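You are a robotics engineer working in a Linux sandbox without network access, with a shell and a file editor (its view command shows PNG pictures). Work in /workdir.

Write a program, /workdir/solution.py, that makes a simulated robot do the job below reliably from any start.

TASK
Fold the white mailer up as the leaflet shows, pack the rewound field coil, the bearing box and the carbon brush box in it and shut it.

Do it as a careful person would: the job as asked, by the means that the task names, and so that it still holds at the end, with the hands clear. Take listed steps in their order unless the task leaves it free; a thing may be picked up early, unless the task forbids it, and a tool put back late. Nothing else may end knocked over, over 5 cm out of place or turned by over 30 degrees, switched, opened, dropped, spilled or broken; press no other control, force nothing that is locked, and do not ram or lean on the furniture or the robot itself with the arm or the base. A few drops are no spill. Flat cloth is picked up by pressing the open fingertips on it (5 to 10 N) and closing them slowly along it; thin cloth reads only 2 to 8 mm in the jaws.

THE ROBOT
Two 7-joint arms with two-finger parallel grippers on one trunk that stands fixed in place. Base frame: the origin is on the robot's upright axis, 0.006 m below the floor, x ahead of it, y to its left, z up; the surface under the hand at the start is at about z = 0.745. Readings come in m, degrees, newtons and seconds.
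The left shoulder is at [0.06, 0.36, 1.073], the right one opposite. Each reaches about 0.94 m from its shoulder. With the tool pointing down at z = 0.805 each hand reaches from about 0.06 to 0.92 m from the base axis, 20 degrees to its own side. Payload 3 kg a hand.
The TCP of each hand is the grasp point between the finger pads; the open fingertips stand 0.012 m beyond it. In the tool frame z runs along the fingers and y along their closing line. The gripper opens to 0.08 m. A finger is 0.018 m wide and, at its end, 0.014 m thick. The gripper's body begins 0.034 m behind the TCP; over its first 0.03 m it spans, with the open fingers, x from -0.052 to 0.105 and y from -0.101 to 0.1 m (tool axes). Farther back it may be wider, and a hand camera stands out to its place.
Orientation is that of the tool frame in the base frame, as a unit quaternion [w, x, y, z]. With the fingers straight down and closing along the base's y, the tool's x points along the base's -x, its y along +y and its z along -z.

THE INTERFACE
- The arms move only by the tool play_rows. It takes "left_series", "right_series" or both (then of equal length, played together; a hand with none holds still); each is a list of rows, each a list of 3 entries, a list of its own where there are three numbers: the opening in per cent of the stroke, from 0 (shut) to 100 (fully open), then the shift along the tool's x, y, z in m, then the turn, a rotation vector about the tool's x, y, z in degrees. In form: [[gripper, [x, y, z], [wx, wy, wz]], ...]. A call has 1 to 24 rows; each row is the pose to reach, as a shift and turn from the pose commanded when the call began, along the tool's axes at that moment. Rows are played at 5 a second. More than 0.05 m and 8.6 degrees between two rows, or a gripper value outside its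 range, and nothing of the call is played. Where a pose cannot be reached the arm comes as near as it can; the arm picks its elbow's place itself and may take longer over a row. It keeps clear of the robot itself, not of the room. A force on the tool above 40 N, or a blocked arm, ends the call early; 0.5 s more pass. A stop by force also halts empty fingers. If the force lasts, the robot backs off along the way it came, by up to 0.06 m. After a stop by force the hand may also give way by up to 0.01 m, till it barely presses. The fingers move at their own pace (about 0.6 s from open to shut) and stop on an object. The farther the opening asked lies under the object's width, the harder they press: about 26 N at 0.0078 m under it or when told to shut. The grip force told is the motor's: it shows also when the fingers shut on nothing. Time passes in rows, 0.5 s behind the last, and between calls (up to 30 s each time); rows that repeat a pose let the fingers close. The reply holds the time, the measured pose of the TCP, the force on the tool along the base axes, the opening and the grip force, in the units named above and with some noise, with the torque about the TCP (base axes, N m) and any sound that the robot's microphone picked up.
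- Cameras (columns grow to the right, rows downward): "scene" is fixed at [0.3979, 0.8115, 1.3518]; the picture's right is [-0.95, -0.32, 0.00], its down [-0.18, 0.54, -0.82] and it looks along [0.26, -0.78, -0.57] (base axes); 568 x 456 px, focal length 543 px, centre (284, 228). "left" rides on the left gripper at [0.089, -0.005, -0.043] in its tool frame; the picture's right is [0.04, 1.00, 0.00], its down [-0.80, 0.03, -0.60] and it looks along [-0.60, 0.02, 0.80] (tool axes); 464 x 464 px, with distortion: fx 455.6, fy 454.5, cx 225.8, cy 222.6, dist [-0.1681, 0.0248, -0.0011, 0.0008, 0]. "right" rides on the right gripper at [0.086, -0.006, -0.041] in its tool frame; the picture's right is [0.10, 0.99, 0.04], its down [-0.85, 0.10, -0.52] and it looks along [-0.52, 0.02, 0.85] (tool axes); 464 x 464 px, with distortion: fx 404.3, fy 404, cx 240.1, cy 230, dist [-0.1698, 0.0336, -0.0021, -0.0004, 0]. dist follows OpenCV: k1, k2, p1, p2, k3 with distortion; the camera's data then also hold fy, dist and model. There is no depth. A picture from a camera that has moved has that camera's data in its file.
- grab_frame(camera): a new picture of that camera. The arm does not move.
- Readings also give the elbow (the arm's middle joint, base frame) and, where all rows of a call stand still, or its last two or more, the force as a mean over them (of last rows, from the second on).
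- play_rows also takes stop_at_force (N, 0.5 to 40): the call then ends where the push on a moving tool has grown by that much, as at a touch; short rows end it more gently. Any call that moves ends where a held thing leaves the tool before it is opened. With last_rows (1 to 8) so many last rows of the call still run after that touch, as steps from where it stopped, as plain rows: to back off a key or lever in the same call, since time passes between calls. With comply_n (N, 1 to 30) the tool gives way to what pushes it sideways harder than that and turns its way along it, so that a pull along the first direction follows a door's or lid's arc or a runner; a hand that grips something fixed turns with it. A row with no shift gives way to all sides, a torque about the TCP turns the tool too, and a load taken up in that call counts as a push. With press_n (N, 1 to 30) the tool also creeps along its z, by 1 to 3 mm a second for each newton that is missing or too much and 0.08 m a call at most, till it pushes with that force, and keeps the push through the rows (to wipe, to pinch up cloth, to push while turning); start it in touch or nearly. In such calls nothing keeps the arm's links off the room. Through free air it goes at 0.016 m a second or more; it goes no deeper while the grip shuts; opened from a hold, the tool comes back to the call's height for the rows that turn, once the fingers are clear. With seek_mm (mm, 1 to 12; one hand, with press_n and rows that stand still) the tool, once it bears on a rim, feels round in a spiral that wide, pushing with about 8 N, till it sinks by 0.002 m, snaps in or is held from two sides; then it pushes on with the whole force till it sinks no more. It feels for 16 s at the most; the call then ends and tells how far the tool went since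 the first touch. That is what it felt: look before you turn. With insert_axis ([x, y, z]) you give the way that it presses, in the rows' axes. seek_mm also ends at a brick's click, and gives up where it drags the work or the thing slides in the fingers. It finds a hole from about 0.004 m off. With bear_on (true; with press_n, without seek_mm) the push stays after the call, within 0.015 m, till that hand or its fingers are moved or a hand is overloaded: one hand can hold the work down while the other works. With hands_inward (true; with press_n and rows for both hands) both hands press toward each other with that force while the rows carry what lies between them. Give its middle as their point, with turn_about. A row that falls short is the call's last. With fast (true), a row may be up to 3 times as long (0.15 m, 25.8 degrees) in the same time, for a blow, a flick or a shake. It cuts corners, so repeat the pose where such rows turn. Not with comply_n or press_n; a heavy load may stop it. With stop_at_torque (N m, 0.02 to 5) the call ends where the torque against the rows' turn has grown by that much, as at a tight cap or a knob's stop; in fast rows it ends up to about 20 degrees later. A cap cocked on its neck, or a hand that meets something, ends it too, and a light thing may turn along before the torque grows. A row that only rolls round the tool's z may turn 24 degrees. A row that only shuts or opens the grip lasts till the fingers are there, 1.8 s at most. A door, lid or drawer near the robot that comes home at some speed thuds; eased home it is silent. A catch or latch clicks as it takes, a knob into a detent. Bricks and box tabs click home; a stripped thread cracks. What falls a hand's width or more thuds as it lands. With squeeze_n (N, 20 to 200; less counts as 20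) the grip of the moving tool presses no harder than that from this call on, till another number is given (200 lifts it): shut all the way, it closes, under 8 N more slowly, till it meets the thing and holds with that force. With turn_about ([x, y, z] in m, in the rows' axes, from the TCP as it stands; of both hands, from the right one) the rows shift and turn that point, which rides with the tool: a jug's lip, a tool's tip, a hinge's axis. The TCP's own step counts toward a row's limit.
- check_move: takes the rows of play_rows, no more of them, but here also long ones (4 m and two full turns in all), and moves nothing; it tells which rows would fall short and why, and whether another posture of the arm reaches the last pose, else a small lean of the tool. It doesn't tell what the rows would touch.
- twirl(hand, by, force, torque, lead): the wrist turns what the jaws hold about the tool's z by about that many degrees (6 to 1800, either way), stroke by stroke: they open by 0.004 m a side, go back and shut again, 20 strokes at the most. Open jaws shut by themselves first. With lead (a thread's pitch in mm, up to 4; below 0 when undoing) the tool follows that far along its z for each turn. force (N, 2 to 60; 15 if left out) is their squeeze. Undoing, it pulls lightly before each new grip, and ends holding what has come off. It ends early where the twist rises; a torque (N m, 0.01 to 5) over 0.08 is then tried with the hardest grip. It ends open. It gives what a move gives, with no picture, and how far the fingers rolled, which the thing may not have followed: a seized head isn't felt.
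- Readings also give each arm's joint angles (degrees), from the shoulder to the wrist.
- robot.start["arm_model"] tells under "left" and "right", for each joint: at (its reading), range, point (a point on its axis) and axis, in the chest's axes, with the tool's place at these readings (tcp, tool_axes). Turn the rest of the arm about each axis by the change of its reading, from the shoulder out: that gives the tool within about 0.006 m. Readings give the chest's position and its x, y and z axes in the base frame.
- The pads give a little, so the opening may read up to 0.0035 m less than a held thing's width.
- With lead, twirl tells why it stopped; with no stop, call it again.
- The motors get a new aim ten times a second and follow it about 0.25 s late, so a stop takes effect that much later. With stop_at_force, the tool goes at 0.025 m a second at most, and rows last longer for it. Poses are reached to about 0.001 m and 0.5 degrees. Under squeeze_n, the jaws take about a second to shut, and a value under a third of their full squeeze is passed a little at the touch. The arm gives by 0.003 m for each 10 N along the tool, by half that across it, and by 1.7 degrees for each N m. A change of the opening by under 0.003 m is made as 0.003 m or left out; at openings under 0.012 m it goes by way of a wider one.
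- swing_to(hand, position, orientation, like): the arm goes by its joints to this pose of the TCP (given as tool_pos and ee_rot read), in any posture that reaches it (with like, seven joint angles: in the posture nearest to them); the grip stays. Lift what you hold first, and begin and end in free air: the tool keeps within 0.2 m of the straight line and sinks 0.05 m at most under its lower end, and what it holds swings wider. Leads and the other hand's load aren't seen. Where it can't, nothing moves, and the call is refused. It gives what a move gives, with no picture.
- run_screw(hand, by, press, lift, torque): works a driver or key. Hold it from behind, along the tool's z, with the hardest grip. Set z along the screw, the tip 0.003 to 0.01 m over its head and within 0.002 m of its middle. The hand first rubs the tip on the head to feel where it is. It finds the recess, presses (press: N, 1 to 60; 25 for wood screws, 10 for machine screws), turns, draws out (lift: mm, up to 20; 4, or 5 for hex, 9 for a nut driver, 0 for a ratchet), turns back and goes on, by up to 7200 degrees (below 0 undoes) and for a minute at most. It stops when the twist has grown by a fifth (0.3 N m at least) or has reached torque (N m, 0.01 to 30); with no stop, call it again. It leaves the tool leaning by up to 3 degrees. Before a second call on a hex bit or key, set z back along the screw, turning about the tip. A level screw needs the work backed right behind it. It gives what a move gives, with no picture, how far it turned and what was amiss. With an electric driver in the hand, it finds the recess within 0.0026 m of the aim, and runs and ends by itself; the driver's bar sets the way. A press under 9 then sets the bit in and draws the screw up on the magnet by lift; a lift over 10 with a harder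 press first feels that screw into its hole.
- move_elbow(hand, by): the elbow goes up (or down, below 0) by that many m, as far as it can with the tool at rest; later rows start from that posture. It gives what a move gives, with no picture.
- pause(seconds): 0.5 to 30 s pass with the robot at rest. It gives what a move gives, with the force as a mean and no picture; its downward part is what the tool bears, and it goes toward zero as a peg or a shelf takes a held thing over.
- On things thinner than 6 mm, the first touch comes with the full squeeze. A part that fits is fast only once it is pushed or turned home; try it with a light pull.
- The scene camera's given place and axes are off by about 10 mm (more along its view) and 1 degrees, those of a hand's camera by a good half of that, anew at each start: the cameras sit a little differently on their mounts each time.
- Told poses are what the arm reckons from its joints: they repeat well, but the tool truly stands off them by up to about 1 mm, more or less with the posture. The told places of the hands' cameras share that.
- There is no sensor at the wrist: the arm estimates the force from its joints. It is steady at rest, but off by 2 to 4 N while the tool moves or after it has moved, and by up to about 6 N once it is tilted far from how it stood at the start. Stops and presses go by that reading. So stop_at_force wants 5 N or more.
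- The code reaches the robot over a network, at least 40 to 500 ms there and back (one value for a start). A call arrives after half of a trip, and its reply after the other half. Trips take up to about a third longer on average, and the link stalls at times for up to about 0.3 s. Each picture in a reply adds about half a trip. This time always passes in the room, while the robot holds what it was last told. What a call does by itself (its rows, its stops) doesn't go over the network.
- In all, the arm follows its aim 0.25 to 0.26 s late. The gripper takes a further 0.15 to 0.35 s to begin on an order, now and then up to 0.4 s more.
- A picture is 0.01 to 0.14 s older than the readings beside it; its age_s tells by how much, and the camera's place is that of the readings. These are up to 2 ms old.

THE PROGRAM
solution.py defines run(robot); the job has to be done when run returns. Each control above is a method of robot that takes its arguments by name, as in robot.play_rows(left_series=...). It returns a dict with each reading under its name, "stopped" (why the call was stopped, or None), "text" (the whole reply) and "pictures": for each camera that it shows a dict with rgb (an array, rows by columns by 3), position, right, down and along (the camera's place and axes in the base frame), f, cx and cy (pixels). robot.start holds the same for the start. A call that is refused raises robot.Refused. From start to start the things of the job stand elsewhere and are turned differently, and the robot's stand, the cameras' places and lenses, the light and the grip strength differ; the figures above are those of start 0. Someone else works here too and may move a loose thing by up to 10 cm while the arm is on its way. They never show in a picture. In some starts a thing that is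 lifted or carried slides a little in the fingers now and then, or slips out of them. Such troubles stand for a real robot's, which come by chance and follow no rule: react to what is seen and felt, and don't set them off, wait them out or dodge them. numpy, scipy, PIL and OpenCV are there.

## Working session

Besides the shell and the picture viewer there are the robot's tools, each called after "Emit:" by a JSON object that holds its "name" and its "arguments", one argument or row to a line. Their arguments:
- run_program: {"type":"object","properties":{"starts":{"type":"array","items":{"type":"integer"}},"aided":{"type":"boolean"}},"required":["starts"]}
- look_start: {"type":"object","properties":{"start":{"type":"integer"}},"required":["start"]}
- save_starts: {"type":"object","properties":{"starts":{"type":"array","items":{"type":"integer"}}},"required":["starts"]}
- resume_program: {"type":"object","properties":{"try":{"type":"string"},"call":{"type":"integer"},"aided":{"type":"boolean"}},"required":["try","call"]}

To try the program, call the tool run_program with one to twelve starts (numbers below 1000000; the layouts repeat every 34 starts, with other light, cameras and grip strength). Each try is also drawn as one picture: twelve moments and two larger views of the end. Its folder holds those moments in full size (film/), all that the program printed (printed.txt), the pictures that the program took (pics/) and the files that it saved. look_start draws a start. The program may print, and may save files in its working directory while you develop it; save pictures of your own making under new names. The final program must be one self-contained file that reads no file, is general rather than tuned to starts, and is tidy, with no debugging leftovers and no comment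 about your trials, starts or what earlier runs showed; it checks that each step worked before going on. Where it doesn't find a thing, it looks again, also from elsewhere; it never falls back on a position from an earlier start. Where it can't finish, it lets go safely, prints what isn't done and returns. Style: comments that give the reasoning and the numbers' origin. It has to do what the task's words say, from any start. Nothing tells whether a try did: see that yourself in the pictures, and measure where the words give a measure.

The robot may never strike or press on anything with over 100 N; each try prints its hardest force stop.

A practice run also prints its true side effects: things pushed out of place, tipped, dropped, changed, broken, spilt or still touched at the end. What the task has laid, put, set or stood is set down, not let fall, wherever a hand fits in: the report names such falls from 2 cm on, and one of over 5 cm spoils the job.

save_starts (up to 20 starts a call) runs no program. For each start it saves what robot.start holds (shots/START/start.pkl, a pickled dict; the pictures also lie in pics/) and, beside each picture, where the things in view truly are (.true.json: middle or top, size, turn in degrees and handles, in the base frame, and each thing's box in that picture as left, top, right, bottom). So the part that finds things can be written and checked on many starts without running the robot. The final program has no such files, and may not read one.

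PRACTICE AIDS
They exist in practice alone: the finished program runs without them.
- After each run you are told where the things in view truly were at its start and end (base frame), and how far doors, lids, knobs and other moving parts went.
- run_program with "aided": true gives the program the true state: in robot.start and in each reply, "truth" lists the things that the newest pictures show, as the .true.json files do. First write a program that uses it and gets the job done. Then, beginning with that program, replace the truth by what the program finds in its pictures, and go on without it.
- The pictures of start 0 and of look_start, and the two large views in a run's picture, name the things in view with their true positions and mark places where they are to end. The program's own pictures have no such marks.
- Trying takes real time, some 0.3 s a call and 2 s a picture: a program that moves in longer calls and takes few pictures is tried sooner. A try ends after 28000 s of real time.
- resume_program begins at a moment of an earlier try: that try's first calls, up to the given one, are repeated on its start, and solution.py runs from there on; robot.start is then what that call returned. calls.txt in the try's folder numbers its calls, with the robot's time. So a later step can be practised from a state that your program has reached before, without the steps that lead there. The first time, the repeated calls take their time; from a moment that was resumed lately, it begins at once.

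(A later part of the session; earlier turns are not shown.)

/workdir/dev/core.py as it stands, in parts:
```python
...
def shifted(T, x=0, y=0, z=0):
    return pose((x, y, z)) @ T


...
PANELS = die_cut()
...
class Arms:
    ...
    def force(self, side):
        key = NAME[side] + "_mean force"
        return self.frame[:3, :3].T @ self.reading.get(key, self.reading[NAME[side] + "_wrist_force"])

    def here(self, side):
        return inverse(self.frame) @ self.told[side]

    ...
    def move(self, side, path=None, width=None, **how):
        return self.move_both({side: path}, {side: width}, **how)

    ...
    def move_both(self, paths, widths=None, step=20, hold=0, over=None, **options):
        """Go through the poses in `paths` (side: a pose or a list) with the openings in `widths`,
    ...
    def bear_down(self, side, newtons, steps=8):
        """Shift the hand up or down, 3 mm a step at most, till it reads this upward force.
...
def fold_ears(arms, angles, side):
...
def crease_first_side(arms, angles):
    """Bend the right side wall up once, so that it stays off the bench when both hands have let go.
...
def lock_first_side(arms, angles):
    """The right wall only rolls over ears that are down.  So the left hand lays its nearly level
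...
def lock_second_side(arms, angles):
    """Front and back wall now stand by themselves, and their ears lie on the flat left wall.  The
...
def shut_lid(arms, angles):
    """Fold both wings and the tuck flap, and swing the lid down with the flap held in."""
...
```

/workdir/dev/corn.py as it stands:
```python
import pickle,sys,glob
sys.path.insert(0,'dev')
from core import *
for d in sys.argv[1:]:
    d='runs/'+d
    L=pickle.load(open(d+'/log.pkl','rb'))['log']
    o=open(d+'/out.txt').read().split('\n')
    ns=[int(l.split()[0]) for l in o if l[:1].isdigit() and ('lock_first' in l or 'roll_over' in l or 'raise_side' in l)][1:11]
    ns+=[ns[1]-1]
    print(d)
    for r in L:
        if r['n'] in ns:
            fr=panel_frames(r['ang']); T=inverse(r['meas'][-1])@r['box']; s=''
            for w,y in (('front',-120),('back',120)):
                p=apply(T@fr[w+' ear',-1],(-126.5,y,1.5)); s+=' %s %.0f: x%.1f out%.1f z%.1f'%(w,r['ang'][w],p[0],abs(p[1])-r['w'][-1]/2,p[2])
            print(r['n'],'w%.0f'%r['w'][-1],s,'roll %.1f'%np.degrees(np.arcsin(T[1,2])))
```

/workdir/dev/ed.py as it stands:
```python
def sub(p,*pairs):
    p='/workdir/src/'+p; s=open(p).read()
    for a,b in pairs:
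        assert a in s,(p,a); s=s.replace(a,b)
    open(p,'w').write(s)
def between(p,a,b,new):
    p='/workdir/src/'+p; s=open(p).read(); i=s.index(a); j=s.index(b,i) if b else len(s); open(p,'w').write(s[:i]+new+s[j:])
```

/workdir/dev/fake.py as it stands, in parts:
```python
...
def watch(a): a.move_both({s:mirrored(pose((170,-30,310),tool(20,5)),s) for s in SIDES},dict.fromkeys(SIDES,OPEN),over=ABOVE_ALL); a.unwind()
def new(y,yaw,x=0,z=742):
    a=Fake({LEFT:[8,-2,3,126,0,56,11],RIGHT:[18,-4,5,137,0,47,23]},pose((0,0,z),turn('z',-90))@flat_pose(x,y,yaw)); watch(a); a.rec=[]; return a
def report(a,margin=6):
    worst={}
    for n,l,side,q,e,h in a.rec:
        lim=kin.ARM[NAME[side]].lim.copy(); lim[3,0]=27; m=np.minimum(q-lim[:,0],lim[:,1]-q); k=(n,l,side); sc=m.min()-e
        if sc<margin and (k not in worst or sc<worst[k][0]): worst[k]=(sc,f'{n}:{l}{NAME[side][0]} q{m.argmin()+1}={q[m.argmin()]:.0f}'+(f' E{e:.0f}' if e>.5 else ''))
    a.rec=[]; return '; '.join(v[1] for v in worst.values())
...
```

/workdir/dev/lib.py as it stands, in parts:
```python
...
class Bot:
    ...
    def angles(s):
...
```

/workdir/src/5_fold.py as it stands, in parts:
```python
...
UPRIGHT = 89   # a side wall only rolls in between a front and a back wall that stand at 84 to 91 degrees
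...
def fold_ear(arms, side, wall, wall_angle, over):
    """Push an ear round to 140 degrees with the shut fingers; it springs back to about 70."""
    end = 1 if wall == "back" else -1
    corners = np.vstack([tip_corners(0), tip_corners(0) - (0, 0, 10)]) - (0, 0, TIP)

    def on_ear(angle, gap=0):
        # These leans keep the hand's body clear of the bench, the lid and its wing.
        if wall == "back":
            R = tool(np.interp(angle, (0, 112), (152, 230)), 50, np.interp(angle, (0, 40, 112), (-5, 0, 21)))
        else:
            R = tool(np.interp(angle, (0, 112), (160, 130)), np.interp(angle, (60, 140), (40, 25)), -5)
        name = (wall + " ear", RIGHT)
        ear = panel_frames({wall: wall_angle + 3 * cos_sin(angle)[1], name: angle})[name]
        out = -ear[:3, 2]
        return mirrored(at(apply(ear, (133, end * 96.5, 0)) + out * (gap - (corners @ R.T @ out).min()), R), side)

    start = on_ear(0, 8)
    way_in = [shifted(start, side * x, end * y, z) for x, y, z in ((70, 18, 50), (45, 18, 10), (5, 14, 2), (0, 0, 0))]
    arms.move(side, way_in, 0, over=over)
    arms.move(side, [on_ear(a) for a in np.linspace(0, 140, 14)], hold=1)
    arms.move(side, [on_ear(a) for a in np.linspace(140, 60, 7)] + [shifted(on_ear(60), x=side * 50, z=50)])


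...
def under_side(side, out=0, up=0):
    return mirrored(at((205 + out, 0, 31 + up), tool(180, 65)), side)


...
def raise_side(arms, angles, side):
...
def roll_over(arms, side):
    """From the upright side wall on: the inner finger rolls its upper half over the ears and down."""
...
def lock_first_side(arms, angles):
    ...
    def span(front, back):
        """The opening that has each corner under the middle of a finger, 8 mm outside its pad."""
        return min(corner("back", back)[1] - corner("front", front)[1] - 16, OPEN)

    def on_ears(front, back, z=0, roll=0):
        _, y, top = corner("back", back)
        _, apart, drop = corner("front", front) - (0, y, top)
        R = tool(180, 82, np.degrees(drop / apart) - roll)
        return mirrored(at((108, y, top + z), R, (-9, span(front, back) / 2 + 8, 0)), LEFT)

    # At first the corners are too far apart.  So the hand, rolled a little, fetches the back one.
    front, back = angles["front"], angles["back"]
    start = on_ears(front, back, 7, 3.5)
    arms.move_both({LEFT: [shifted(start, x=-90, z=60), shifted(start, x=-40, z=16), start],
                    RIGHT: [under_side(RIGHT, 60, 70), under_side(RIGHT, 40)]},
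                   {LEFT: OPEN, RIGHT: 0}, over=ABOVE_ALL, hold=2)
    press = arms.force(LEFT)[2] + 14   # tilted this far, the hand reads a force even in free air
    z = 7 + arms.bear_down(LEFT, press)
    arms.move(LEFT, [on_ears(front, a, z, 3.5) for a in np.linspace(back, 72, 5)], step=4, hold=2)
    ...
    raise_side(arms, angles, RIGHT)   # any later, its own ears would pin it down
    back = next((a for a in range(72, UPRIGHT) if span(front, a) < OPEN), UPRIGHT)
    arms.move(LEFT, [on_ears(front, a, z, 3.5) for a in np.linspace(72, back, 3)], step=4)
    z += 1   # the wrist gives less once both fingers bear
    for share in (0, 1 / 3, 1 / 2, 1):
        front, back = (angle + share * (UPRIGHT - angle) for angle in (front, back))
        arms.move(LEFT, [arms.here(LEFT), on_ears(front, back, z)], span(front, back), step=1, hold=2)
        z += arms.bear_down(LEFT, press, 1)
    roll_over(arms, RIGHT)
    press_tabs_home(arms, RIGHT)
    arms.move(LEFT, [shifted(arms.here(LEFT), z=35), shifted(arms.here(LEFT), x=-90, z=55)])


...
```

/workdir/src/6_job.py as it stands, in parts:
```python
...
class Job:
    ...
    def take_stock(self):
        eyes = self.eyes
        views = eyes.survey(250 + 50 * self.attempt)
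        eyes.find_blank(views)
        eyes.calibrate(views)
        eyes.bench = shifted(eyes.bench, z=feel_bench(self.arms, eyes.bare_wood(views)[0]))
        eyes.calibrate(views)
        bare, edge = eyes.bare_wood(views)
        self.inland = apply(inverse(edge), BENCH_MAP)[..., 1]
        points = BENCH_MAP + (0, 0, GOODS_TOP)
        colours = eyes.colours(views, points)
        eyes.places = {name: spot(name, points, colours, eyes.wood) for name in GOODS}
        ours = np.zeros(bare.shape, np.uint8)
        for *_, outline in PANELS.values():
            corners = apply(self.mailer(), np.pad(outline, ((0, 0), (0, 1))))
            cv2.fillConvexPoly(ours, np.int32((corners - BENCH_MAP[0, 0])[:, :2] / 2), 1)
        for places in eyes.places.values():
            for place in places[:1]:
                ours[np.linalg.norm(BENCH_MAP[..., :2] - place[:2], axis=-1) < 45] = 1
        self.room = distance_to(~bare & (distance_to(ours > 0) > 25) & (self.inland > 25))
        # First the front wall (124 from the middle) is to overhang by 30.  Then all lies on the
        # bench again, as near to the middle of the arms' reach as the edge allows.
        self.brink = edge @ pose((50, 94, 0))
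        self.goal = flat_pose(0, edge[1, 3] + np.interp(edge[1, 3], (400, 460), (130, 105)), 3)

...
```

```bash
cd /workdir && ./rg 070_start17 230 300; python3 dev/corn.py 070_start17
```

```text
235 lock_first_side:64 L[-95,12,83 F2,-2,-1 g79.6] R[246,-1,32 F-2,-1,-2 g0.0/25N] 
236 bear_down:72 L[-96,12,80 F2,-3,-1 g79.6] 
237 bear_down:72 L[-96,12,77 F3,-2,0 g79.6] 
238 bear_down:72 L[-95,13,75 F3,-2,3 g79.6] 
239 bear_down:72 L[-96,14,74 F2,-3,8 g79.6] box 0,2,0/0,0,0 
240 bear_down:72 L[-96,14,73 F1,-3,12 g79.6] box 1,3,0/0,0,1 lbe=58
241 lock_first_side:69 L[-96,6,73 F1,-1,10 g79.6] box 1,4,0/0,0,1 B=71 ro=44
242 bear_down:72 L[-97,6,72 F1,-2,14 g79.4] box 2,4,0/0,0,2 
244 raise_side:83 R[69,-4,73 F4,-2,0 g80.1] box 3,5,1/0,-1,2 F=64 lbe=55 rfe=97 ro=91 rt=32 ri=63 rbe=96
245 lock_first_side:73 L[-97,-5,71 F-1,-2,13 g79.4] box 3,6,2/0,-1,3 B=82 rbe=93
246 lock_first_side:77 L[-97,-6,70 F-2,-2,19 g79.4] 
247 bear_down:72 L[-97,-6,71 F-1,-1,14 g79.6] 
248 lock_first_side:77 L[-97,-4,70 F-2,-4,16 g70.4] box 3,6,2/0,0,3 F=69 rfe=94 rbe=90
249 bear_down:72 L[-96,-4,70 F-2,-2,14 g70.2] 
250 lock_first_side:77 L[-96,-2,69 F-1,-2,13 g60.7] F=75 lbe=59 B=85
251 lock_first_side:77 L[-97,1,68 F0,0,14 g51.3] box 2,6,2/0,-1,3 lfe=64 F=83 rfe=90
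252 roll_over:0 R[83,-2,63 F2,-1,1 g46.4] box 2,6,2/0,0,3 
253 roll_over:4 R[84,2,25 F1,-1,1 g46.2] box 2,6,0/0,0,3 ro=88 rt=52 ri=94
   ! 254 {'stopped': 'stopped in row 5 (right hand): the held thing left the tool; the commanded pose is now the measured one'}
255 press_tabs_home:13 R[94,2,24 F5,-2,0 g26.2/2N] box 0,6,0/0,0,3 B=83 rt=58 ri=111
   ! 256 {'stopped': 'stopped in row 5 (right hand): the held thing left the tool; the commanded pose is now the measured one'}
257 press_tabs_home:13 R[98,2,26 F6,-5,4 g15.4/32N] box -1,6,1/0,-1,3 lfe=67 lbe=62 rt=60 ri=119
258 press_tabs_home:15 R[95,2,25 F-1,0,0 g16.5] box -1,6,0/0,0,3 ri=116
259 press_tabs_home:16 R[95,2,25 F-1,0,0 g16.5] 
260 press_tabs_home:17 R[95,2,26 F1,-1,0 g9.7/18N] box 0,6,0/0,0,3 ri=119
261 bear_down:72 R[95,2,25 F3,-1,7 g9.7/19N] 
262 bear_down:72 R[95,2,25 F4,-4,15 g9.7/19N] 
263 bear_down:72 R[95,2,25 F5,-6,22 g9.7/19N] 
264 bear_down:72 R[95,2,25 F6,-8,30 g9.9/19N] 
265 press_tabs_home:20 R[95,2,24 F2,-4,16 g15.0] rt=69 ri=108
266 bear_down:72 R[95,2,24 F3,-5,22 g15.0] 
267 bear_down:72 R[94,2,24 F4,-7,30 g14.7] 
268 press_tabs_home:15 R[95,2,25 F0,0,0 g15.0] 
269 press_tabs_home:16 R[95,2,25 F0,1,0 g15.0] 
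270 press_tabs_home:17 R[96,2,25 F1,-1,1 g9.9/26N] ri=114
271 bear_down:72 R[96,2,24 F3,-1,5 g9.9/26N] rt=66
272 bear_down:72 R[96,2,24 F4,-3,12 g9.9/26N] 
273 bear_down:72 R[96,2,24 F5,-5,20 g9.9/25N] 
274 bear_down:72 R[96,2,24 F6,-7,28 g9.9/26N] 
275 bear_down:72 R[96,2,24 F7,-8,33 g9.9/26N] 
276 press_tabs_home:20 R[95,2,24 F5,-5,20 g15.0] rt=69 ri=108
277 bear_down:72 R[95,2,24 F6,-7,25 g15.0] 
278 bear_down:72 R[95,2,24 F7,-9,32 g14.7] 
279 press_tabs_home:15 R[95,2,24 F-1,0,0 g15.0] 
280 press_tabs_home:16 R[95,2,24 F-1,0,0 g15.0] 
281 press_tabs_home:17 R[96,2,25 F1,-2,0 g9.9/17N] rt=66 ri=114
282 bear_down:72 R[96,2,24 F3,-2,6 g9.9/18N] 
283 bear_down:72 R[96,2,24 F4,-5,14 g9.9/17N] 
284 bear_down:72 R[96,2,24 F5,-7,22 g9.9/17N] 
285 bear_down:72 R[96,3,24 F6,-9,30 g9.9/17N] 
286 press_tabs_home:20 R[96,3,24 F4,-5,15 g15.0] rt=69 ri=110
287 bear_down:72 R[96,3,24 F5,-7,22 g15.0] 
288 bear_down:72 R[95,3,24 F6,-9,30 g15.0] 
289 press_tabs_home:15 R[95,3,24 F0,0,0 g15.2] 
290 press_tabs_home:16 R[95,3,24 F-1,0,0 g15.2] 
291 press_tabs_home:17 R[95,2,25 F2,-1,1 g9.7/32N] rt=66 ri=114
292 bear_down:72 R[96,2,24 F5,-5,7 g9.7/32N] 
293 bear_down:72 R[96,2,24 F6,-8,16 g9.7/31N] 
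294 bear_down:72 R[96,2,24 F7,-10,23 g9.7/32N] 
295 bear_down:72 R[95,2,24 F8,-12,31 g9.7/32N] 
296 press_tabs_home:20 R[94,2,24 F3,-7,15 g15.0] rt=69 ri=106
297 bear_down:72 R[94,3,24 F4,-7,22 g15.0] 
298 bear_down:72 R[94,3,24 F6,-9,29 g15.0] 
299 press_tabs_home:24 R[94,3,24 F2,-2,4 g46.0] rt=63 ri=91
300 press_tabs_home:25 R[95,2,81 F1,-2,0 g46.0] rfe=82 ro=50 rt=40 ri=71 rbe=82
runs/070_start17
241 w80  front 69: x-11.0 out21.7 z2.1 back 71: x-7.8 out10.8 z-2.6 roll 2.3
244 w79  front 64: x-9.1 out27.3 z4.9 back 71: x-7.7 out10.8 z-2.3 roll 1.7
245 w79  front 64: x-10.0 out15.8 z4.8 back 82: x-7.3 out10.0 z-2.4 roll 3.9
246 w79  front 64: x-7.8 out15.7 z4.9 back 82: x-8.2 out10.1 z-2.1 roll 2.2
248 w70  front 69: x-5.2 out15.8 z5.8 back 85: x-6.2 out9.7 z-1.2 roll 2.3
250 w61  front 75: x-5.0 out16.2 z5.3 back 85: x-6.3 out11.6 z-1.2 roll 1.9
251 w51  front 83: x-6.8 out15.4 z4.2 back 85: x-8.4 out13.3 z-2.0 roll 0.1
252 w51  front 83: x-4.6 out15.4 z5.1 back 84: x-5.9 out13.4 z-1.0 roll 0.0
253 w51  front 84: x-6.9 out15.3 z4.0 back 85: x-8.3 out13.5 z-1.9 roll 0.0
301 w52  front 69: x-39.6 out29.4 z98.4 back 66: x-40.5 out34.4 z91.1 roll 0.1
```

```bash
cd /workdir && ./rg 070_start17 301 360 | grep -v let_go; python3 - <<'E'
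import sys; sys.path.insert(0,'dev')
from ed import *
between('5_fold.py','    # At first the corners are too far apart.','    roll_over(arms, RIGHT)','''    def fetch(start, end):
        """At first the corners are too far apart.  So the hand, rolled a little, fetches the back one."""
        rolled = [on_ears(front, a, z - 1, 3.5) for a in np.linspace(start, end, 5)]
        arms.move(LEFT, rolled + [on_ears(front, end, z)], step=4, hold=2)
        return end

    front, back = angles["front"], angles["back"]
    above = on_ears(front, back, 7, 3.5)
    arms.move_both({LEFT: [shifted(above, x=-90, z=60), shifted(above, x=-40, z=16), above],
                    RIGHT: [under_side(RIGHT, 60, 70), under_side(RIGHT, 40)]},
                   {LEFT: OPEN, RIGHT: 0}, over=ABOVE_ALL, hold=2)
    press = arms.force(LEFT)[2] + 14   # tilted this far, the hand reads a force even in free air
    z = 8 + arms.bear_down(LEFT, press)
    back = fetch(back, 72)
    z += arms.bear_down(LEFT, press, 2)
    raise_side(arms, angles, RIGHT)   # any later, its own ears would pin it down
    back = fetch(back, next((a for a in range(back, UPRIGHT) if span(front, a) < OPEN), UPRIGHT))
    for steps_left in range(8, 0, -1):   # small steps, for the jaws do not keep time with the arm
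        z += arms.bear_down(LEFT, press, 1)
        front, back = (angle + (UPRIGHT - angle) / steps_left for angle in (front, back))
        arms.move(LEFT, [arms.here(LEFT), on_ears(front, back, z)], span(front, back), step=1, hold=2)
''')
E
./res 068_start17 233 10 10
```

```text
301 lock_first_side:81 L[-184,0,117 F4,-2,-2 g51.7] box 1,6,0/0,0,3 F=69 rfe=70 B=66 ri=68 rbe=68
303 views_from:30 L[-169,-31,296 F1,-1,0 g79.9] R[165,-30,298 F-1,-1,0 g80.1] 
   ~ 306 right 94,-34,-64,135,-31,63,-24 > 40,-15,-17,137,1,56,-50 0.1,0.0,-0.1
== 306 watch q0.45 4s moved 0,4,3d err 1.0,2.1,-0.4/-0.1 lfe=68 rfe=90(70) rbe=90(68) ro=43(49) rt=90(39) ri=90(68)
## While locking the right wall: it did not stay folded
313 views_from:30 L[-169,-30,298 F1,0,0 g79.9] R[169,-30,298 F-1,0,1 g80.1] 
== 315 watch q0.54 5s moved 0,0,0d err 0.6,1.7,-0.4/-0.2 rfe=90(70) rbe=90(68) ro=47 rt=90(39) ri=90(68)
317 lock_first_side:64 L[-95,12,84 F3,-1,-2 g79.9] R[245,0,32 F-2,-1,-2 g0.0/25N] box 0,1,0/0,0,0 
318 bear_down:72 L[-95,12,81 F3,-1,-2 g79.9] 
319 bear_down:72 L[-95,12,78 F3,-1,-2 g79.9] 
320 bear_down:72 L[-95,12,76 F3,-2,1 g79.9] 
321 bear_down:72 L[-95,13,75 F1,-2,7 g79.6] 
322 bear_down:72 L[-95,13,74 F1,-3,12 g79.6] box 1,2,0/0,0,1 
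323 lock_first_side:69 L[-96,6,73 F0,-3,10 g79.6] B=71 ro=44
324 bear_down:72 L[-95,6,73 F-1,-4,13 g79.4] 
326 raise_side:83 R[68,-3,73 F2,-1,0 g80.1] box 1,2,1/0,-1,0 F=65 rfe=93 ro=90 rt=33 ri=63 rbe=92
327 lock_first_side:73 L[-96,-5,71 F-1,-4,12 g79.2] box 1,2,1/0,0,0 B=82 rbe=90
328 lock_first_side:77 L[-96,-5,71 F-2,-2,17 g79.6] 
329 bear_down:72 L[-95,-5,71 F-1,-1,12 g79.6] 
330 lock_first_side:77 L[-95,-3,70 F-1,-2,12 g69.3] F=71
331 lock_first_side:77 L[-96,0,70 F0,0,14 g59.0] F=78 B=85
332 lock_first_side:77 L[-95,2,68 F-1,0,14 g50.4] F=84 rfe=90
333 roll_over:0 R[81,-2,63 F0,-1,1 g46.2] box 0,2,0/0,0,1 lbe=65
334 roll_over:4 R[83,3,25 F-1,-2,0 g46.2] ro=87 rt=51 ri=96
335 press_tabs_home:13 R[93,3,24 F1,0,-1 g26.4] ro=90 rt=57 ri=112
336 press_tabs_home:13 R[97,3,25 F-1,0,-1 g15.6/5N] box -1,2,0/0,0,1 rt=61 ri=119
337 press_tabs_home:15 R[95,2,26 F-1,-1,-2 g14.3] box 0,2,0/0,0,1 ri=116
338 press_tabs_home:16 R[95,2,26 F0,-2,-1 g14.3] 
339 press_tabs_home:17 R[95,2,26 F0,-2,-1 g9.2/9N] 
340 bear_down:72 R[95,2,25 F1,-2,4 g9.2/9N] 
341 bear_down:72 R[95,2,24 F2,-4,11 g9.2/9N] rt=63
342 bear_down:72 R[95,2,24 F2,-6,17 g9.2/9N] 
343 bear_down:72 R[95,2,23 F3,-7,23 g9.5/10N] lbe=63 rt=76 ri=104
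   ! 344 {'heard': 'click, click'}
344 bear_down:72 R[95,2,23 F3,-9,30 g9.7/10N] rt=81 ri=100
345 press_tabs_home:20 R[95,2,23 F1,-6,17 g14.5] 
346 bear_down:72 R[94,2,22 F1,-7,21 g14.5] rt=88 ri=92
347 bear_down:72 R[94,2,22 F0,-10,29 g14.5] 
348 press_tabs_home:24 R[94,2,22 F1,-2,0 g45.5] lfe=64
349 press_tabs_home:25 R[96,2,80 F1,0,0 g45.5] 
350 lock_first_side:81 L[-185,0,118 F3,-1,-1 g50.8] box 0,1,0/0,0,1 F=87
352 views_from:30 L[-169,-31,298 F0,-1,-2 g79.9] R[169,-30,298 F0,-1,1 g79.6] box 1,1,0/0,0,1 lbe=60
   ~ 355 right 100,-40,-70,132,-37,66,-26 > 41,-12,-19,134,1,56,-54 -0.1,-0.1,-0.2
== 355 watch q0.71 2s moved 1,1,0d err -0.1,0.7,-0.4/0.4 F=87 B=87 ro=90
```

Emit:
{"name": "resume_program", "arguments": {
  "try": "068_start17",
  "call": 233,
  "aided": true
}}

```text
start 17: the program ran to its end; ended at 551 s after 45 calls; force stops 0; side effects: none; picture: runs/071_start17/film.png
truly, at the start (base frame, m): white mailer middle [0.546, -0.037, 0.749], turned -116.0 degrees; rewound field coil middle [0.524, -0.319, 0.756], turned -150.0 degrees; white mailer inside top [0.55, -0.038, 0.751], turned -116.0 degrees; bearing box middle [0.701, -0.191, 0.759], turned -16.0 degrees; carbon brush box middle [0.682, 0.349, 0.757], turned 78.0 degrees; white mailer right back ear middle [0.575, -0.187, 0.749], turned to 0.0 degrees (shut 90.0, open 0.0); white mailer right lid wing middle [0.664, -0.217, 0.749], turned to 0.0 degrees (shut 90.0, open 0.0); white mailer right inner wall middle [0.459, -0.215, 0.749], turned to 0.0 degrees (shut 90.0, open 0.0); white mailer right wall top middle [0.474, -0.185, 0.749], turned to -0.0 degrees (shut 90.0, open 0.0); white mailer left inner wall middle [0.634, 0.142, 0.749], turned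 to -0.0 degrees (shut 90.0, open 0.0); white mailer right outer wall middle [0.489, -0.153, 0.749], turned to 0.0 degrees (shut 90.0, open 0.0); white mailer left wall top middle [0.619, 0.112, 0.749], turned to -0.0 degrees (shut 90.0, open 0.0); white mailer left outer wall middle [0.603, 0.08, 0.749], turned to -0.0 degrees (shut 90.0, open 0.0); white mailer left front ear middle [0.518, 0.114, 0.749], turned to -0.0 degrees (shut 90.0, open 0.0); white mailer lid middle [0.712, -0.118, 0.749], turned to 0.0 degrees (shut 90.0, open 0.0); white mailer back wall middle [0.63, -0.078, 0.749], turned to -0.0 degrees (shut 90.0, open 0.0)
truly, at the end (base frame, m): white mailer middle [0.509, 0.001, 0.749], turned -86.0 degrees; rewound field coil middle [0.539, -0.415, 0.756], turned -180.0 degrees; white mailer inside top [0.513, 0.001, 0.75], turned -86.0 degrees; bearing box middle [0.749, -0.329, 0.756], turned 0.0 degrees; carbon brush box middle [0.682, 0.349, 0.757], turned 78.0 degrees; white mailer left lid wing middle [0.565, 0.116, 0.873], turned to 1.2 degrees (shut 90.0, open 0.0); white mailer right lid wing middle [0.582, -0.105, 0.873], turned to -0.0 degrees (shut 90.0, open 0.0); white mailer tuck flap middle [0.577, 0.006, 0.96], turned to 0.0 degrees (shut 90.0, open 0.0); white mailer right wall top middle [0.515, -0.094, 0.812], turned to 88.4 degrees (shut 90.0, open 0.0); white mailer lid middle [0.574, 0.006, 0.872], turned to -0.6 degrees (shut 90.0, open 0.0); white mailer left front ear middle [0.463, 0.107, 0.78], turned to 59.6 degrees (shut 90.0, open 0.0); white mailer right front ear middle [0.481, -0.096, 0.78], turned to 89.5 degrees (shut 90.0, open 0.0); white mailer right outer wall middle [0.516, -0.097, 0.781], turned to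 89.6 degrees (shut 90.0, open 0.0); white mailer right inner wall middle [0.515, -0.09, 0.781], turned to 91.0 degrees (shut 90.0, open 0.0); white mailer left back ear middle [0.54, 0.113, 0.78], turned to 57.7 degrees (shut 90.0, open 0.0); white mailer right back ear middle [0.55, -0.091, 0.78], turned to 89.5 degrees (shut 90.0, open 0.0)
truly, parts that move: white mailer right back ear turns from 90 (shut) to 0 (open) degrees: 0 at the start, 0 to 91.8 on the way, 89.5 at the end; white mailer right lid wing turns from 90 (shut) to 0 (open) degrees: 0 at the start, 0 to 0 on the way, -0 at the end; white mailer right inner wall turns from 90 (shut) to 0 (open) degrees: 0 at the start, 0 to 118.9 on the way, 91 at the end; white mailer right wall top turns from 90 (shut) to 0 (open) degrees: -0 at the start, -0 to 89.7 on the way, 88.4 at the end; white mailer left inner wall turns from 90 (shut) to 0 (open) degrees: -0 at the start, -0 to 1.2 on the way, 1.2 at the end; white mailer right outer wall turns from 90 (shut) to 0 (open) degrees: 0 at the start, 0 to 90.4 on the way, 89.6 at the end; white mailer left wall top turns from 90 (shut) to 0 (open) degrees: -0 at the start, -0 to 1.1 on the way, 1.1 at the end; white mailer left outer wall turns from 90 (shut) to 0 (open) degrees: -0 at the start, -0 to 0.9 on the way, 0.7 at the end
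```

```bash
cd /workdir && ./rg 071_start17 240 285; sed -i 's/\[1:11\]/[1:15]/' dev/corn.py; python3 dev/corn.py 071_start17; ./rg 068_start23 85 175 | grep -v let_go
```

```text
240 bear_down:72 L[-96,14,74 F2,-3,12 g79.6] box 0,2,0/0,0,1 
241 fetch:64 L[-96,6,71 F2,-1,12 g79.4] box 1,3,0/0,0,1 lbe=57 B=71 ro=44
243 raise_side:83 R[68,-4,73 F3,-1,1 g80.1] box 1,3,1/0,-1,1 rfe=92 ro=89 rt=36 ri=65 rbe=92
244 fetch:64 L[-97,-6,70 F-2,-1,15 g79.4] box 1,2,1/0,0,1 B=82
245 lock_first_side:81 L[-97,-5,70 F-2,-2,16 g76.1] box 1,3,1/0,0,1 F=71
246 bear_down:72 L[-97,-5,70 F-2,-2,14 g76.1] 
247 lock_first_side:81 L[-96,-5,70 F-1,-2,12 g71.9] B=85
248 lock_first_side:81 L[-96,-3,70 F-1,-3,13 g68.6] F=77
249 lock_first_side:81 L[-96,-2,69 F0,-2,13 g65.3] 
250 lock_first_side:81 L[-96,-2,69 F2,-1,13 g61.8] F=81
251 lock_first_side:81 L[-96,-1,68 F0,-3,11 g58.5] F=84
252 bear_down:72 L[-96,-1,68 F1,-3,13 g58.5] 
253 lock_first_side:81 L[-96,0,67 F1,-3,14 g55.0] rfe=90 B=88
254 lock_first_side:81 L[-96,1,67 F1,-2,14 g51.5] F=89
255 roll_over:0 R[82,-2,63 F1,-1,0 g46.2] 
256 roll_over:4 R[84,2,25 F1,-2,-1 g46.2] box 1,3,0/0,0,1 rt=52 ri=96 rbe=89
257 press_tabs_home:13 R[93,2,24 F5,-1,0 g26.2] box 0,3,0/0,0,1 rt=58 ri=111
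258 press_tabs_home:13 R[97,2,26 F1,-1,-1 g16.5/2N] box 0,3,1/0,-1,1 rt=61 ri=119
259 press_tabs_home:15 R[95,1,26 F0,-2,0 g16.3] box 0,3,0/0,0,1 ri=115
260 press_tabs_home:16 R[95,2,26 F0,-1,0 g16.3] 
261 press_tabs_home:17 R[95,1,26 F0,-1,0 g9.2/8N] ri=119
262 bear_down:72 R[95,1,26 F0,-3,5 g9.2/8N] 
263 bear_down:72 R[95,2,25 F1,-4,11 g9.2/8N] 
264 bear_down:72 R[96,2,24 F2,-6,17 g9.2/9N] rt=63
265 bear_down:72 R[95,2,23 F4,-7,23 g9.5/9N] rt=74 ri=106
   ! 266 {'heard': 'click, click'}
266 bear_down:72 R[96,2,23 F5,-8,29 g9.7/10N] rt=82 ri=99
267 bear_down:72 R[96,2,23 F5,-9,30 g9.7/10N] 
268 press_tabs_home:20 R[95,2,22 F1,-5,17 g14.7] 
269 bear_down:72 R[95,2,22 F1,-7,22 g14.7] rt=89 ri=91
270 bear_down:72 R[94,2,22 F2,-9,29 g14.7] 
271 press_tabs_home:24 R[94,2,22 F1,-1,0 g45.8] 
272 press_tabs_home:25 R[96,1,79 F0,-1,0 g45.8] 
273 lock_first_side:84 L[-185,-1,117 F2,-2,-2 g51.9] 
275 views_from:30 L[-169,-30,298 F1,0,0 g80.1] R[169,-30,299 F1,-1,-1 g79.6] 
   ~ 278 right 91,-33,-63,135,-28,62,-27 > 40,-15,-17,137,0,56,-50 0.2,0.6,0.1
== 278 watch q0.69 2s moved 0,1,1d err -0.1,2.0,-0.4/0.1 F=90 B=88 rfe=90 rbe=90 ro=90 rt=90 ri=90
runs/071_start17
243 w79  front 70: x-7.7 out21.9 z0.5 back 70: x-8.1 out10.8 z-2.4 roll 0.2
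244 w79  front 70: x-7.2 out10.2 z1.0 back 82: x-7.0 out10.0 z-1.7 roll 1.9
245 w76  front 71: x-6.9 out9.7 z1.0 back 83: x-7.2 out10.6 z-1.8 roll 1.7
247 w72  front 74: x-6.7 out9.9 z0.8 back 85: x-7.3 out10.0 z-1.9 roll 1.8
248 w69  front 77: x-7.3 out9.5 z0.7 back 85: x-7.5 out10.4 z-1.9 roll 1.7
249 w65  front 78: x-7.4 out10.2 z0.4 back 86: x-7.8 out9.9 z-2.1 roll 1.7
250 w62  front 81: x-7.5 out9.6 z0.4 back 87: x-7.8 out10.2 z-2.1 roll 1.6
251 w58  front 84: x-6.8 out9.9 z0.5 back 87: x-7.4 out10.0 z-2.2 roll 0.8
253 w55  front 86: x-6.9 out9.6 z0.7 back 88: x-7.0 out10.4 z-2.0 roll 0.7
254 w52  front 89: x-7.0 out9.7 z0.6 back 88: x-7.4 out10.3 z-2.1 roll -0.2
255 w52  front 89: x-7.0 out8.8 z0.8 back 88: x-7.3 out10.1 z-1.7 roll -0.2
256 w52  front 89: x-8.1 out9.1 z0.2 back 88: x-8.4 out10.1 z-2.3 roll -0.2
273 w52  front 89: x-45.4 out6.6 z95.7 back 88: x-45.2 out12.2 z93.1 roll 0.1
85 views_from:27 L[-170,60,318 F0,-1,0 g79.8] R[170,60,318 F-1,0,0 g80.0] 
   ~ 88 right 54,-30,-30,143,-16,64,-50 > 21,-26,0,144,0,62,-64 -0.4,0.5,-0.3
== 88 calibrate at 48,379,-0d err -0.5,1.3,0.3/0.0
89 views_from:27 L[-168,-30,298 F0,-1,0 g79.8] R[169,-30,299 F0,0,-1 g80.0] box -1,1,0/0,0,0 
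== 91 watch q0.98 0s moved 0,0,-0d err -0.6,1.3,0.3/0.1 
92 fold_front:68 L[-54,-145,103 F0,0,0 g0.0/17N] R[46,26,100 F-1,1,-1 g80.0] 
93 press_down:31 R[45,25,16 F-1,1,0 g80.0] 
94 press_down:32 R[46,25,9 F4,-6,27 g80.0] box -1,2,0/0,0,0 
95 fold_front:70 L[-53,-145,13 F-1,-1,1 g0.0/16N] 
96 fold_front:71 L[-53,-132,-17 F1,0,0 g0.0/17N] 
97 fold_front:73 L[-54,-126,-3 F-1,-5,-4 g0.0/17N] box -1,3,0/0,0,0 F=13
98 fold_front:74 L[-46,-36,39 F1,-3,4 g0.0/17N] F=134
99 fold_front:75 L[-48,-118,94 F0,0,-2 g0.0/17N] F=68
100 fold_front:76 R[46,26,72 F-2,1,-1 g80.0] 
101 views_from:27 L[-168,-30,298 F0,0,0 g79.8] R[170,-30,298 F-1,0,0 g80.0] 
   ~ 104 left 94,-52,-51,150,-38,68,0 > 43,-32,-5,153,2,56,-32 0.1,0.0,-0.2
== 104 watch q0.87 1s moved 0,2,-0d err -0.4,1.5,0.3/0.1 F=68
106 fold_back:91 R[206,156,151 F-2,1,-2 g80.0] box 0,2,0/0,0,0 
107 pinch_front_wall:49 L[-55,-61,66 F0,-1,1 g69.7] box 0,1,0/0,0,0 
108 pinch_front_wall:50 L[-54,-61,42 F1,0,2 g69.7] 
109 pinch_front_wall:51 L[-54,-61,44 F1,0,4 g3.0/21N] box -1,1,0/0,0,0 F=88
110 fold_back:96 L[-65,-62,89 F0,-1,-1 g3.0/21N] box -48,31,56/-4,-17,3 li=4 lt=4 F=84
111 fold_back:97 R[115,157,70 F-1,3,-3 g80.0] 
112 fold_back:99 L[-54,-61,44 F-3,-1,7 g3.0/21N] R[115,150,146 F-1,2,-4 g80.0] box -49,28,25/24,1,4 lt=1 B=3 F=112 rw=3
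113 fold_back:1 R[116,168,111 F0,2,-1 g3.0/21N] box -49,28,26/25,0,4 rw=0
114 fold_back:3 R[117,62,133 F0,6,-2 g3.0/22N] box -49,30,2/1,0,3 B=86 L=4 F=91
115 fold_back:5 L[-55,-62,44 F-4,-4,8 g3.0/21N] R[117,62,133 F0,5,-2 g3.0/20N] 
116 fold_back:7 R[117,62,130 F1,5,-1 g3.0/21N] box -49,30,0/0,0,3 
117 fold_back:8 L[-55,-63,44 F-1,-1,0 g50.1] box -50,28,0/0,0,3 F=69
118 fold_back:9 L[-205,-63,82 F1,0,0 g80.0] box -50,27,0/0,0,3 li=1
119 press_down:31 L[-200,1,12 F0,0,1 g80.0] 
120 press_down:32 L[-200,0,6 F-1,-3,18 g80.0] 
121 fold_back:11 R[115,-34,92 F0,-2,4 g3.0/21N] B=132
122 fold_back:12 R[115,118,118 F-1,0,-3 g3.0/21N] box -50,27,2/0,0,3 B=62
123 fold_back:13 R[115,118,119 F-1,1,-3 g60.3] box -50,27,0/0,0,3 L=1
124 fold_back:14 R[164,133,149 F-2,1,-3 g60.3] 
126 views_from:27 L[-169,-30,298 F0,1,0 g80.0] R[169,-30,298 F0,0,-1 g80.0] box -3,-4,0/0,0,0 
== 128 watch q0.69 1s moved -3,-6,-0d err -0.4,1.7,0.3/0.2 B=61
129 press_down:31 L[-200,0,12 F-1,-1,0 g80.0] box 0,2,0/0,0,0 
130 press_down:32 L[-200,0,6 F-1,-3,21 g80.0] 
132 fold_ear:35 R[132,102,19 F1,2,-2 g0.0/16N] 
133 fold_ear:36 R[72,48,48 F1,1,-2 g0.0/17N] B=49 rbe=125
134 fold_ear:37 R[177,54,95 F-2,1,-2 g0.0/16N] rbe=64
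135 fold_ear:35 R[132,-100,26 F0,0,-2 g0.0/16N] rfe=7
136 fold_ear:36 R[71,-43,47 F1,0,-1 g0.0/16N] box 0,3,0/0,0,0 rfe=132
137 fold_ear:37 R[178,-51,93 F-1,2,-3 g0.0/16N] box 0,2,0/0,0,0 F=66 rfe=68
139 views_from:27 L[-169,-30,299 F0,0,0 g80.0] R[168,-30,299 F0,1,-1 g79.6] 
== 141 watch q0.77 1s moved 0,1,0d err -0.2,1.6,0.3/-0.0 B=50 rfe=68 rbe=66
142 press_down:31 R[199,0,12 F0,0,-1 g79.6] 
143 press_down:32 R[199,-1,6 F0,-2,18 g79.6] 
145 fold_ear:35 L[-133,105,11 F-1,2,-1 g0.0/16N] lbe=3
146 fold_ear:36 L[-71,59,49 F-2,0,-1 g0.0/16N] box 0,2,1/0,0,0 lbe=134
147 fold_ear:37 L[-178,62,95 F2,0,0 g0.0/16N] box 0,2,0/0,0,0 lbe=68
   ! 148 {'left hand out of reach, approached as far as the arm can': 'row 10 (row 10: joint 4 at its end (1 is at the shoulder); short by 0.006 m and 1.0 degrees)'} 32,-7,-9,174,93,37,9 42,20,-15,149,84,23,-14
148 fold_ear:35 L[-202,-113,73 F1,1,2 g0.0/16N] 
## While folding the left ears in: left hand out of reach, approached as far as the arm can
   ! 150 {'left hand out of reach, approached as far as the arm can': 'row 1 (row 1: joint 4 at its end (1 is at the shoulder); short by 0.007 m and 0.0 degrees)'} 39,-8,-17,174,93,36,9 42,20,-15,149,84,23,-146
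   ! 151 {'left hand out of reach, approached as far as the arm can': 'row 1 (row 1: joint 4 at its end (1 is at the shoulder); short by 0.033 m and 0.0 degrees)'} 51,-9,-30,174,92,34,9 42,20,-15,149,84,23,-146
   ~ 152 left 51,-9,-30,174,92,34,9 > -6,-37,-3,153,-2,64,-8 -0.1,0.3,0.3
156 views_from:27 L[-169,-31,298 F-1,-1,0 g80.0] R[170,-29,292 F0,0,0 g79.6] 
== 158 watch q0.78 3s moved 0,0,0d err -0.2,1.7,0.3/-0.0 lbe=71
159 press_down:31 R[201,0,6 F1,-4,9 g79.1] box 0,1,0/0,0,0 
160 press_down:32 R[201,1,6 F1,-9,37 g79.4] 
   ! 161 {'stopped': 'stopped in row 22 (right hand): the force on the tool passed its limit at 43 N (the readings are from after the stop); the commanded pose is now the measured one', 'left hand out of reach 
161 fold_ear:35 L[-203,-115,255 F0,1,0 g0.0/17N] R[201,1,6 F0,0,1 g79.4] box 0,2,0/0,0,0 
## While folding the left ears in: stopped in row 22 (right hand): the force on the tool passed its limit at 43 N (the readings are from after the stop); the commanded pose is now the measured one
   ! 163 {'left hand out of reach, approached as far as the arm can': "row 6 (row 6: the arm would meet the robot's body; short by 0.009 m and 0.0 degrees)"} -55,-87,41,169,70,124,37 40,20,-13,149,83,23,-145
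   ~ 168 left -72,-62,51,149,43,83,-49 > -15,-37,4,153,3,64,-13 -0.1,0.0,-0.2
169 views_from:27 L[-168,-30,298 F0,-1,1 g80.0] R[168,-30,297 F-1,1,-1 g79.6] 
== 171 watch q0.78 3s moved 0,0,0d err -0.5,2.0,0.3/-0.1 lbe=64(68)
172 press_down:31 R[201,0,11 F0,1,-1 g79.6] 
173 press_down:32 R[201,0,6 F1,-3,21 g79.6] 
   ! 174 {'left hand out of reach, approached as far as the arm can': 'row 21 (row 21: joint 2, 4 at its end (1 is at the shoulder); short by 0.011 m and 0.0 degrees)'} -56,-99,52,174,84,132,39 38,20,-11,149,82
174 fold_ear:35 L[-203,-116,253 F0,0,-1 g0.0/16N] 
## While folding the left ears in: left hand out of reach, approached as far as the arm can
```

```bash
cd /workdir && cat dev/fake.py; sed -n 1,60p dev/kin.py
```

```text
"""offline reach check: plays the fold paths on the arm model"""
import sys,traceback,pickle
import kin,core
from core import *
class Fake(Arms):
    def __init__(s,q,frame):
        s.q={k:np.array(v,float) for k,v in q.items()}; s.frame=frame; s.told={k:kin.ARM[NAME[k]].fk(s.q[k])[0] for k in SIDES}; s.width=dict.fromkeys(SIDES,80.); s.clicked=False; s.rec=[]
    def measured(s,side): return s.told[side]
    def opening(s,side): return s.width[side]
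    def force(s,side): return np.zeros(3)
    def bear_down(s,*a): s.clicked=True
    def play(s,rows,options):
        fr=[x for x in traceback.extract_stack() if x.name not in('play','move','move_both','nudge','jaws','feel_down')][-1]
        for side,r in rows.items():
            A=kin.ARM[NAME[side]]
            for T,w in r:
                s.q[side],e=A.ik(T,s.q[side],null=NULL); P=A.fk(s.q[side])[1]
                s.rec.append((fr.name,fr.lineno%100,side,s.q[side],e,min(P[4:,2])-s.frame[2,3])); s.told[side],s.width[side]=T,w
        return False
    def unwind(s):
        for side in SIDES:
            j=s.q[side]
            if abs(j[2])>30: s.q[side]=kin.ARM[NAME[side]].ik(s.told[side],[wrapped(j[0]+j[2]),0,0,j[3],0,45,j[6]],it=80)[0]
NULL=0.05
core.check_grip=lambda *a:None
def watch(a): a.move_both({s:mirrored(pose((170,-30,310),tool(20,5)),s) for s in SIDES},dict.fromkeys(SIDES,OPEN),over=ABOVE_ALL); a.unwind()
def new(y,yaw,x=0,z=742):
    a=Fake({LEFT:[8,-2,3,126,0,56,11],RIGHT:[18,-4,5,137,0,47,23]},pose((0,0,z),turn('z',-90))@flat_pose(x,y,yaw)); watch(a); a.rec=[]; return a
def report(a,margin=6):
    worst={}
    for n,l,side,q,e,h in a.rec:
        lim=kin.ARM[NAME[side]].lim.copy(); lim[3,0]=27; m=np.minimum(q-lim[:,0],lim[:,1]-q); k=(n,l,side); sc=m.min()-e
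        if sc<margin and (k not in worst or sc<worst[k][0]): worst[k]=(sc,f'{n}:{l}{NAME[side][0]} q{m.argmin()+1}={q[m.argmin()]:.0f}'+(f' E{e:.0f}' if e>.5 else ''))
    a.rec=[]; return '; '.join(v[1] for v in worst.values())
ANG={'front':62,'back':52,**{(w+' ear',s):0 for w in('front','back') for s in SIDES}}; ANG2={**{k:69 for k in ANG},'back':50}
def whole(edge,yaw):
    a=new(edge+94,yaw,50); fold_front(a); watch(a); goal=pose((0,0,742),turn("z",-90))@flat_pose(0,edge+np.interp(edge,(400,460),(130,105)),3); fold_back(a,goal); watch(a)
    for s in (1,-1): fold_ears(a,ANG,s); watch(a)
    crease_first_side(a,ANG); watch(a); lock_first_side(a,ANG2); watch(a); lock_second_side(a,{('outer',LEFT):0}); watch(a); shut_lid(a,dict.fromkeys(PANELS,0)); watch(a); return a
if __name__=='__main__':
    from multiprocessing import Pool
    def one(c): return c,report(whole(*c))
    with Pool(6) as p:
        for c,r in p.map(one,[(e,y) for e in (280,370,420,460) for y in (-6,6)]): print(c,r)
from lib import *
AM=pickle.load(open('/workdir/shots/0/start.pkl','rb'))['arm_model']
CH=np.array([0,0,1073.])
def _rod(a,t):
    K=np.array([[0,-a[2],a[1]],[a[2],0,-a[0]],[-a[1],a[0],0]]); return np.eye(3)+np.sin(t)*K+(1-np.cos(t))*K@K
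class Arm:
    def __init__(s,h):
        m=AM[h]; s.q0=np.array(m['at']); s.lim=np.array(m['range']); s.P=np.array(m['point'])*1000+CH; s.A=np.array([unit(a) for a in m['axis']])
        ax=np.array(m['tool_axes']); s.T0=pose(np.array(m['tcp'])*1000+CH,aim(ax[2],ax[0]))
    def fk(s,q):
        T=np.eye(4); P=[];A=[]
        for i in range(7):
            P.append(app(T,s.P[i])); A.append(T[:3,:3]@s.A[i])
            R=_rod(s.A[i],np.radians(q[i]-s.q0[i])); T=T@pose(s.P[i]-R@s.P[i],R)
        return T@s.T0,np.array(P),np.array(A)
    def ik(s,T,q,it=30,null=0.0):
        q=np.array(q,float)
        for k in range(it):
            X,P,A=s.fk(q); e=np.r_[(T[:3,3]-X[:3,3])/1000,.3*np.radians(rotvec(T[:3,:3]@X[:3,:3].T))]
            if np.linalg.norm(e)<1e-5 and k>0: break
            J=np.vstack([np.cross(A,(X[:3,3]-P)/1000).T,.3*A.T]); w=np.ones(7)
            for _ in range(3):
                Jw=J*w; Ji=Jw.T@np.linalg.inv(Jw@Jw.T+1e-5*np.eye(6)); d=np.degrees(Ji@e)*w
                if null and k==0:
                    g=np.clip(s.lim[:,0]+25-q,0,None)-np.clip(q-s.lim[:,1]+25,0,None); d+=w*((np.eye(7)-Ji@Jw)@(g*null))
                bad=((q+d>s.lim[:,1])&(q>=s.lim[:,1]-1e-6))|((q+d<s.lim[:,0])&(q<=s.lim[:,0]+1e-6))
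                if not bad.any(): break
                w[bad]=0
            d*=min(1,10/max(1e-9,abs(d).max())); q=np.clip(q+d,s.lim[:,0],s.lim[:,1])
        return q,np.linalg.norm(e)*1000
    def follow(s,T,q,null=0.0):
        X=s.fk(q)[0]; D=inv(X)@T; n=int(max(np.linalg.norm(D[:3,3])/30,np.linalg.norm(rotvec(D[:3,:3]))/8))+1
        for i in range(n): q,e=s.ik(blend(X,T,(i+1)/n),q,null=null)
        return q,e
ARM={h:Arm(h) for h in HANDS}
```

```bash
cd /workdir && python3 - <<'E'
s=open('dev/fake.py').read()
s=s.replace("def bear_down(s,*a): s.clicked=True","def bear_down(s,*a): s.clicked=True; return 0")
i=s.index("ANG={")
s=s[:i]+'''Z=dict.fromkeys(PANELS,0)
ANG=Z|{'front':62,'back':52}; ANG2=ANG|{(w+' ear',s):69 for w in('front','back') for s in SIDES}|{'front':69}
def whole(y,yaw):
    a=new(y,yaw)
    for s in (1,-1): fold_ears(a,ANG,s); watch(a); fold_ears(a,ANG|{('back ear',s):70},s); watch(a)
    crease_first_side(a,ANG); watch(a); lock_first_side(a,ANG2); watch(a); lock_first_side(a,ANG2|{('top',1):50}); watch(a)
    lock_second_side(a,Z); watch(a); lock_second_side(a,Z|{('top',-1):50,('outer',-1):45}); watch(a); shut_lid(a,Z); watch(a); return a
if __name__=='__main__':
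    from multiprocessing import Pool
    def one(c): return c,report(whole(*c))
    with Pool(6) as p:
        for c,r in p.map(one,[(e,y) for e in (405,435,455,500,565) for y in (0,3)]): print(c,r)
'''
open('dev/fake.py','w').write(s)
E
./build; cd dev; time python3 fake.py
```

```text
(405, 0) fold_ear:38r q4=174 E21; fold_ear:38l q4=174 E29; crease_first_side:37r q4=168; watch:26r q1=164; watch:26l q1=164
(405, 3) fold_ear:38r q4=174; fold_ear:38l q4=174 E41; watch:26l q1=164; crease_first_side:33l q3=164; watch:26r q4=170
(435, 0) fold_ear:38r q4=174; fold_ear:38l q4=174; crease_first_side:33l q3=164
(435, 3) fold_ear:38r q4=172; fold_ear:38l q4=174 E8; watch:26r q1=164; watch:26l q1=164; shut_lid:74l q6=-29
(455, 0) fold_ear:38r q4=171; fold_ear:38l q4=171; watch:26r q1=164
(455, 3) fold_ear:38r q4=168; fold_ear:38l q4=174
(500, 0) 
(500, 3) 
(565, 0) 
(565, 3) 
real	0m11.230s
user	0m21.981s
sys	0m0.125s
```

```bash
cd /workdir && python3 - <<'E'
import sys; sys.path.insert(0,'dev')
from ed import *
sub('5_fold.py',('''    way_in = [shifted(start, side * x, end * y, z) for x, y, z in ((70, 18, 50), (45, 18, 10), (5, 14, 2), (0, 0, 0))]
    arms.move(side, way_in, 0, over=over)
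''','''    way_in = [(70, 18, 50), (45, 18, 10), (5, 14, 2)] if wall == "back" else [(5, -18, 55), (5, -14, 2)]
    arms.move(side, [shifted(start, side * x, y, z) for x, y, z in way_in] + [start], 0, over=over)
'''))
sub('6_job.py',('np.interp(edge[1, 3], (400, 460), (130, 105))','np.interp(edge[1, 3], (290, 400, 460), (160, 130, 105))'))
E
./full; cd dev; time python3 fake.py
```

```text
(405, 0) fold_ear:38r q4=174 E2; fold_ear:38l q4=174 E2; crease_first_side:37r q4=168; watch:26r q1=164; watch:26l q1=164
(405, 3) fold_ear:38r q4=174; fold_ear:38l q4=174 E26; watch:26l q1=164; watch:26r q4=170
(435, 0) fold_ear:38r q4=171; fold_ear:38l q4=171; watch:26r q1=164
(435, 3) fold_ear:38r q4=169; fold_ear:38l q4=173; watch:26r q1=164; watch:26l q1=164; shut_lid:74l q6=-29
(455, 0) watch:26r q1=164
(455, 3) fold_ear:38l q4=170
(500, 0) 
(500, 3) 
(565, 0) 
(565, 3) 
real	0m11.070s
user	0m21.585s
sys	0m0.172s
```

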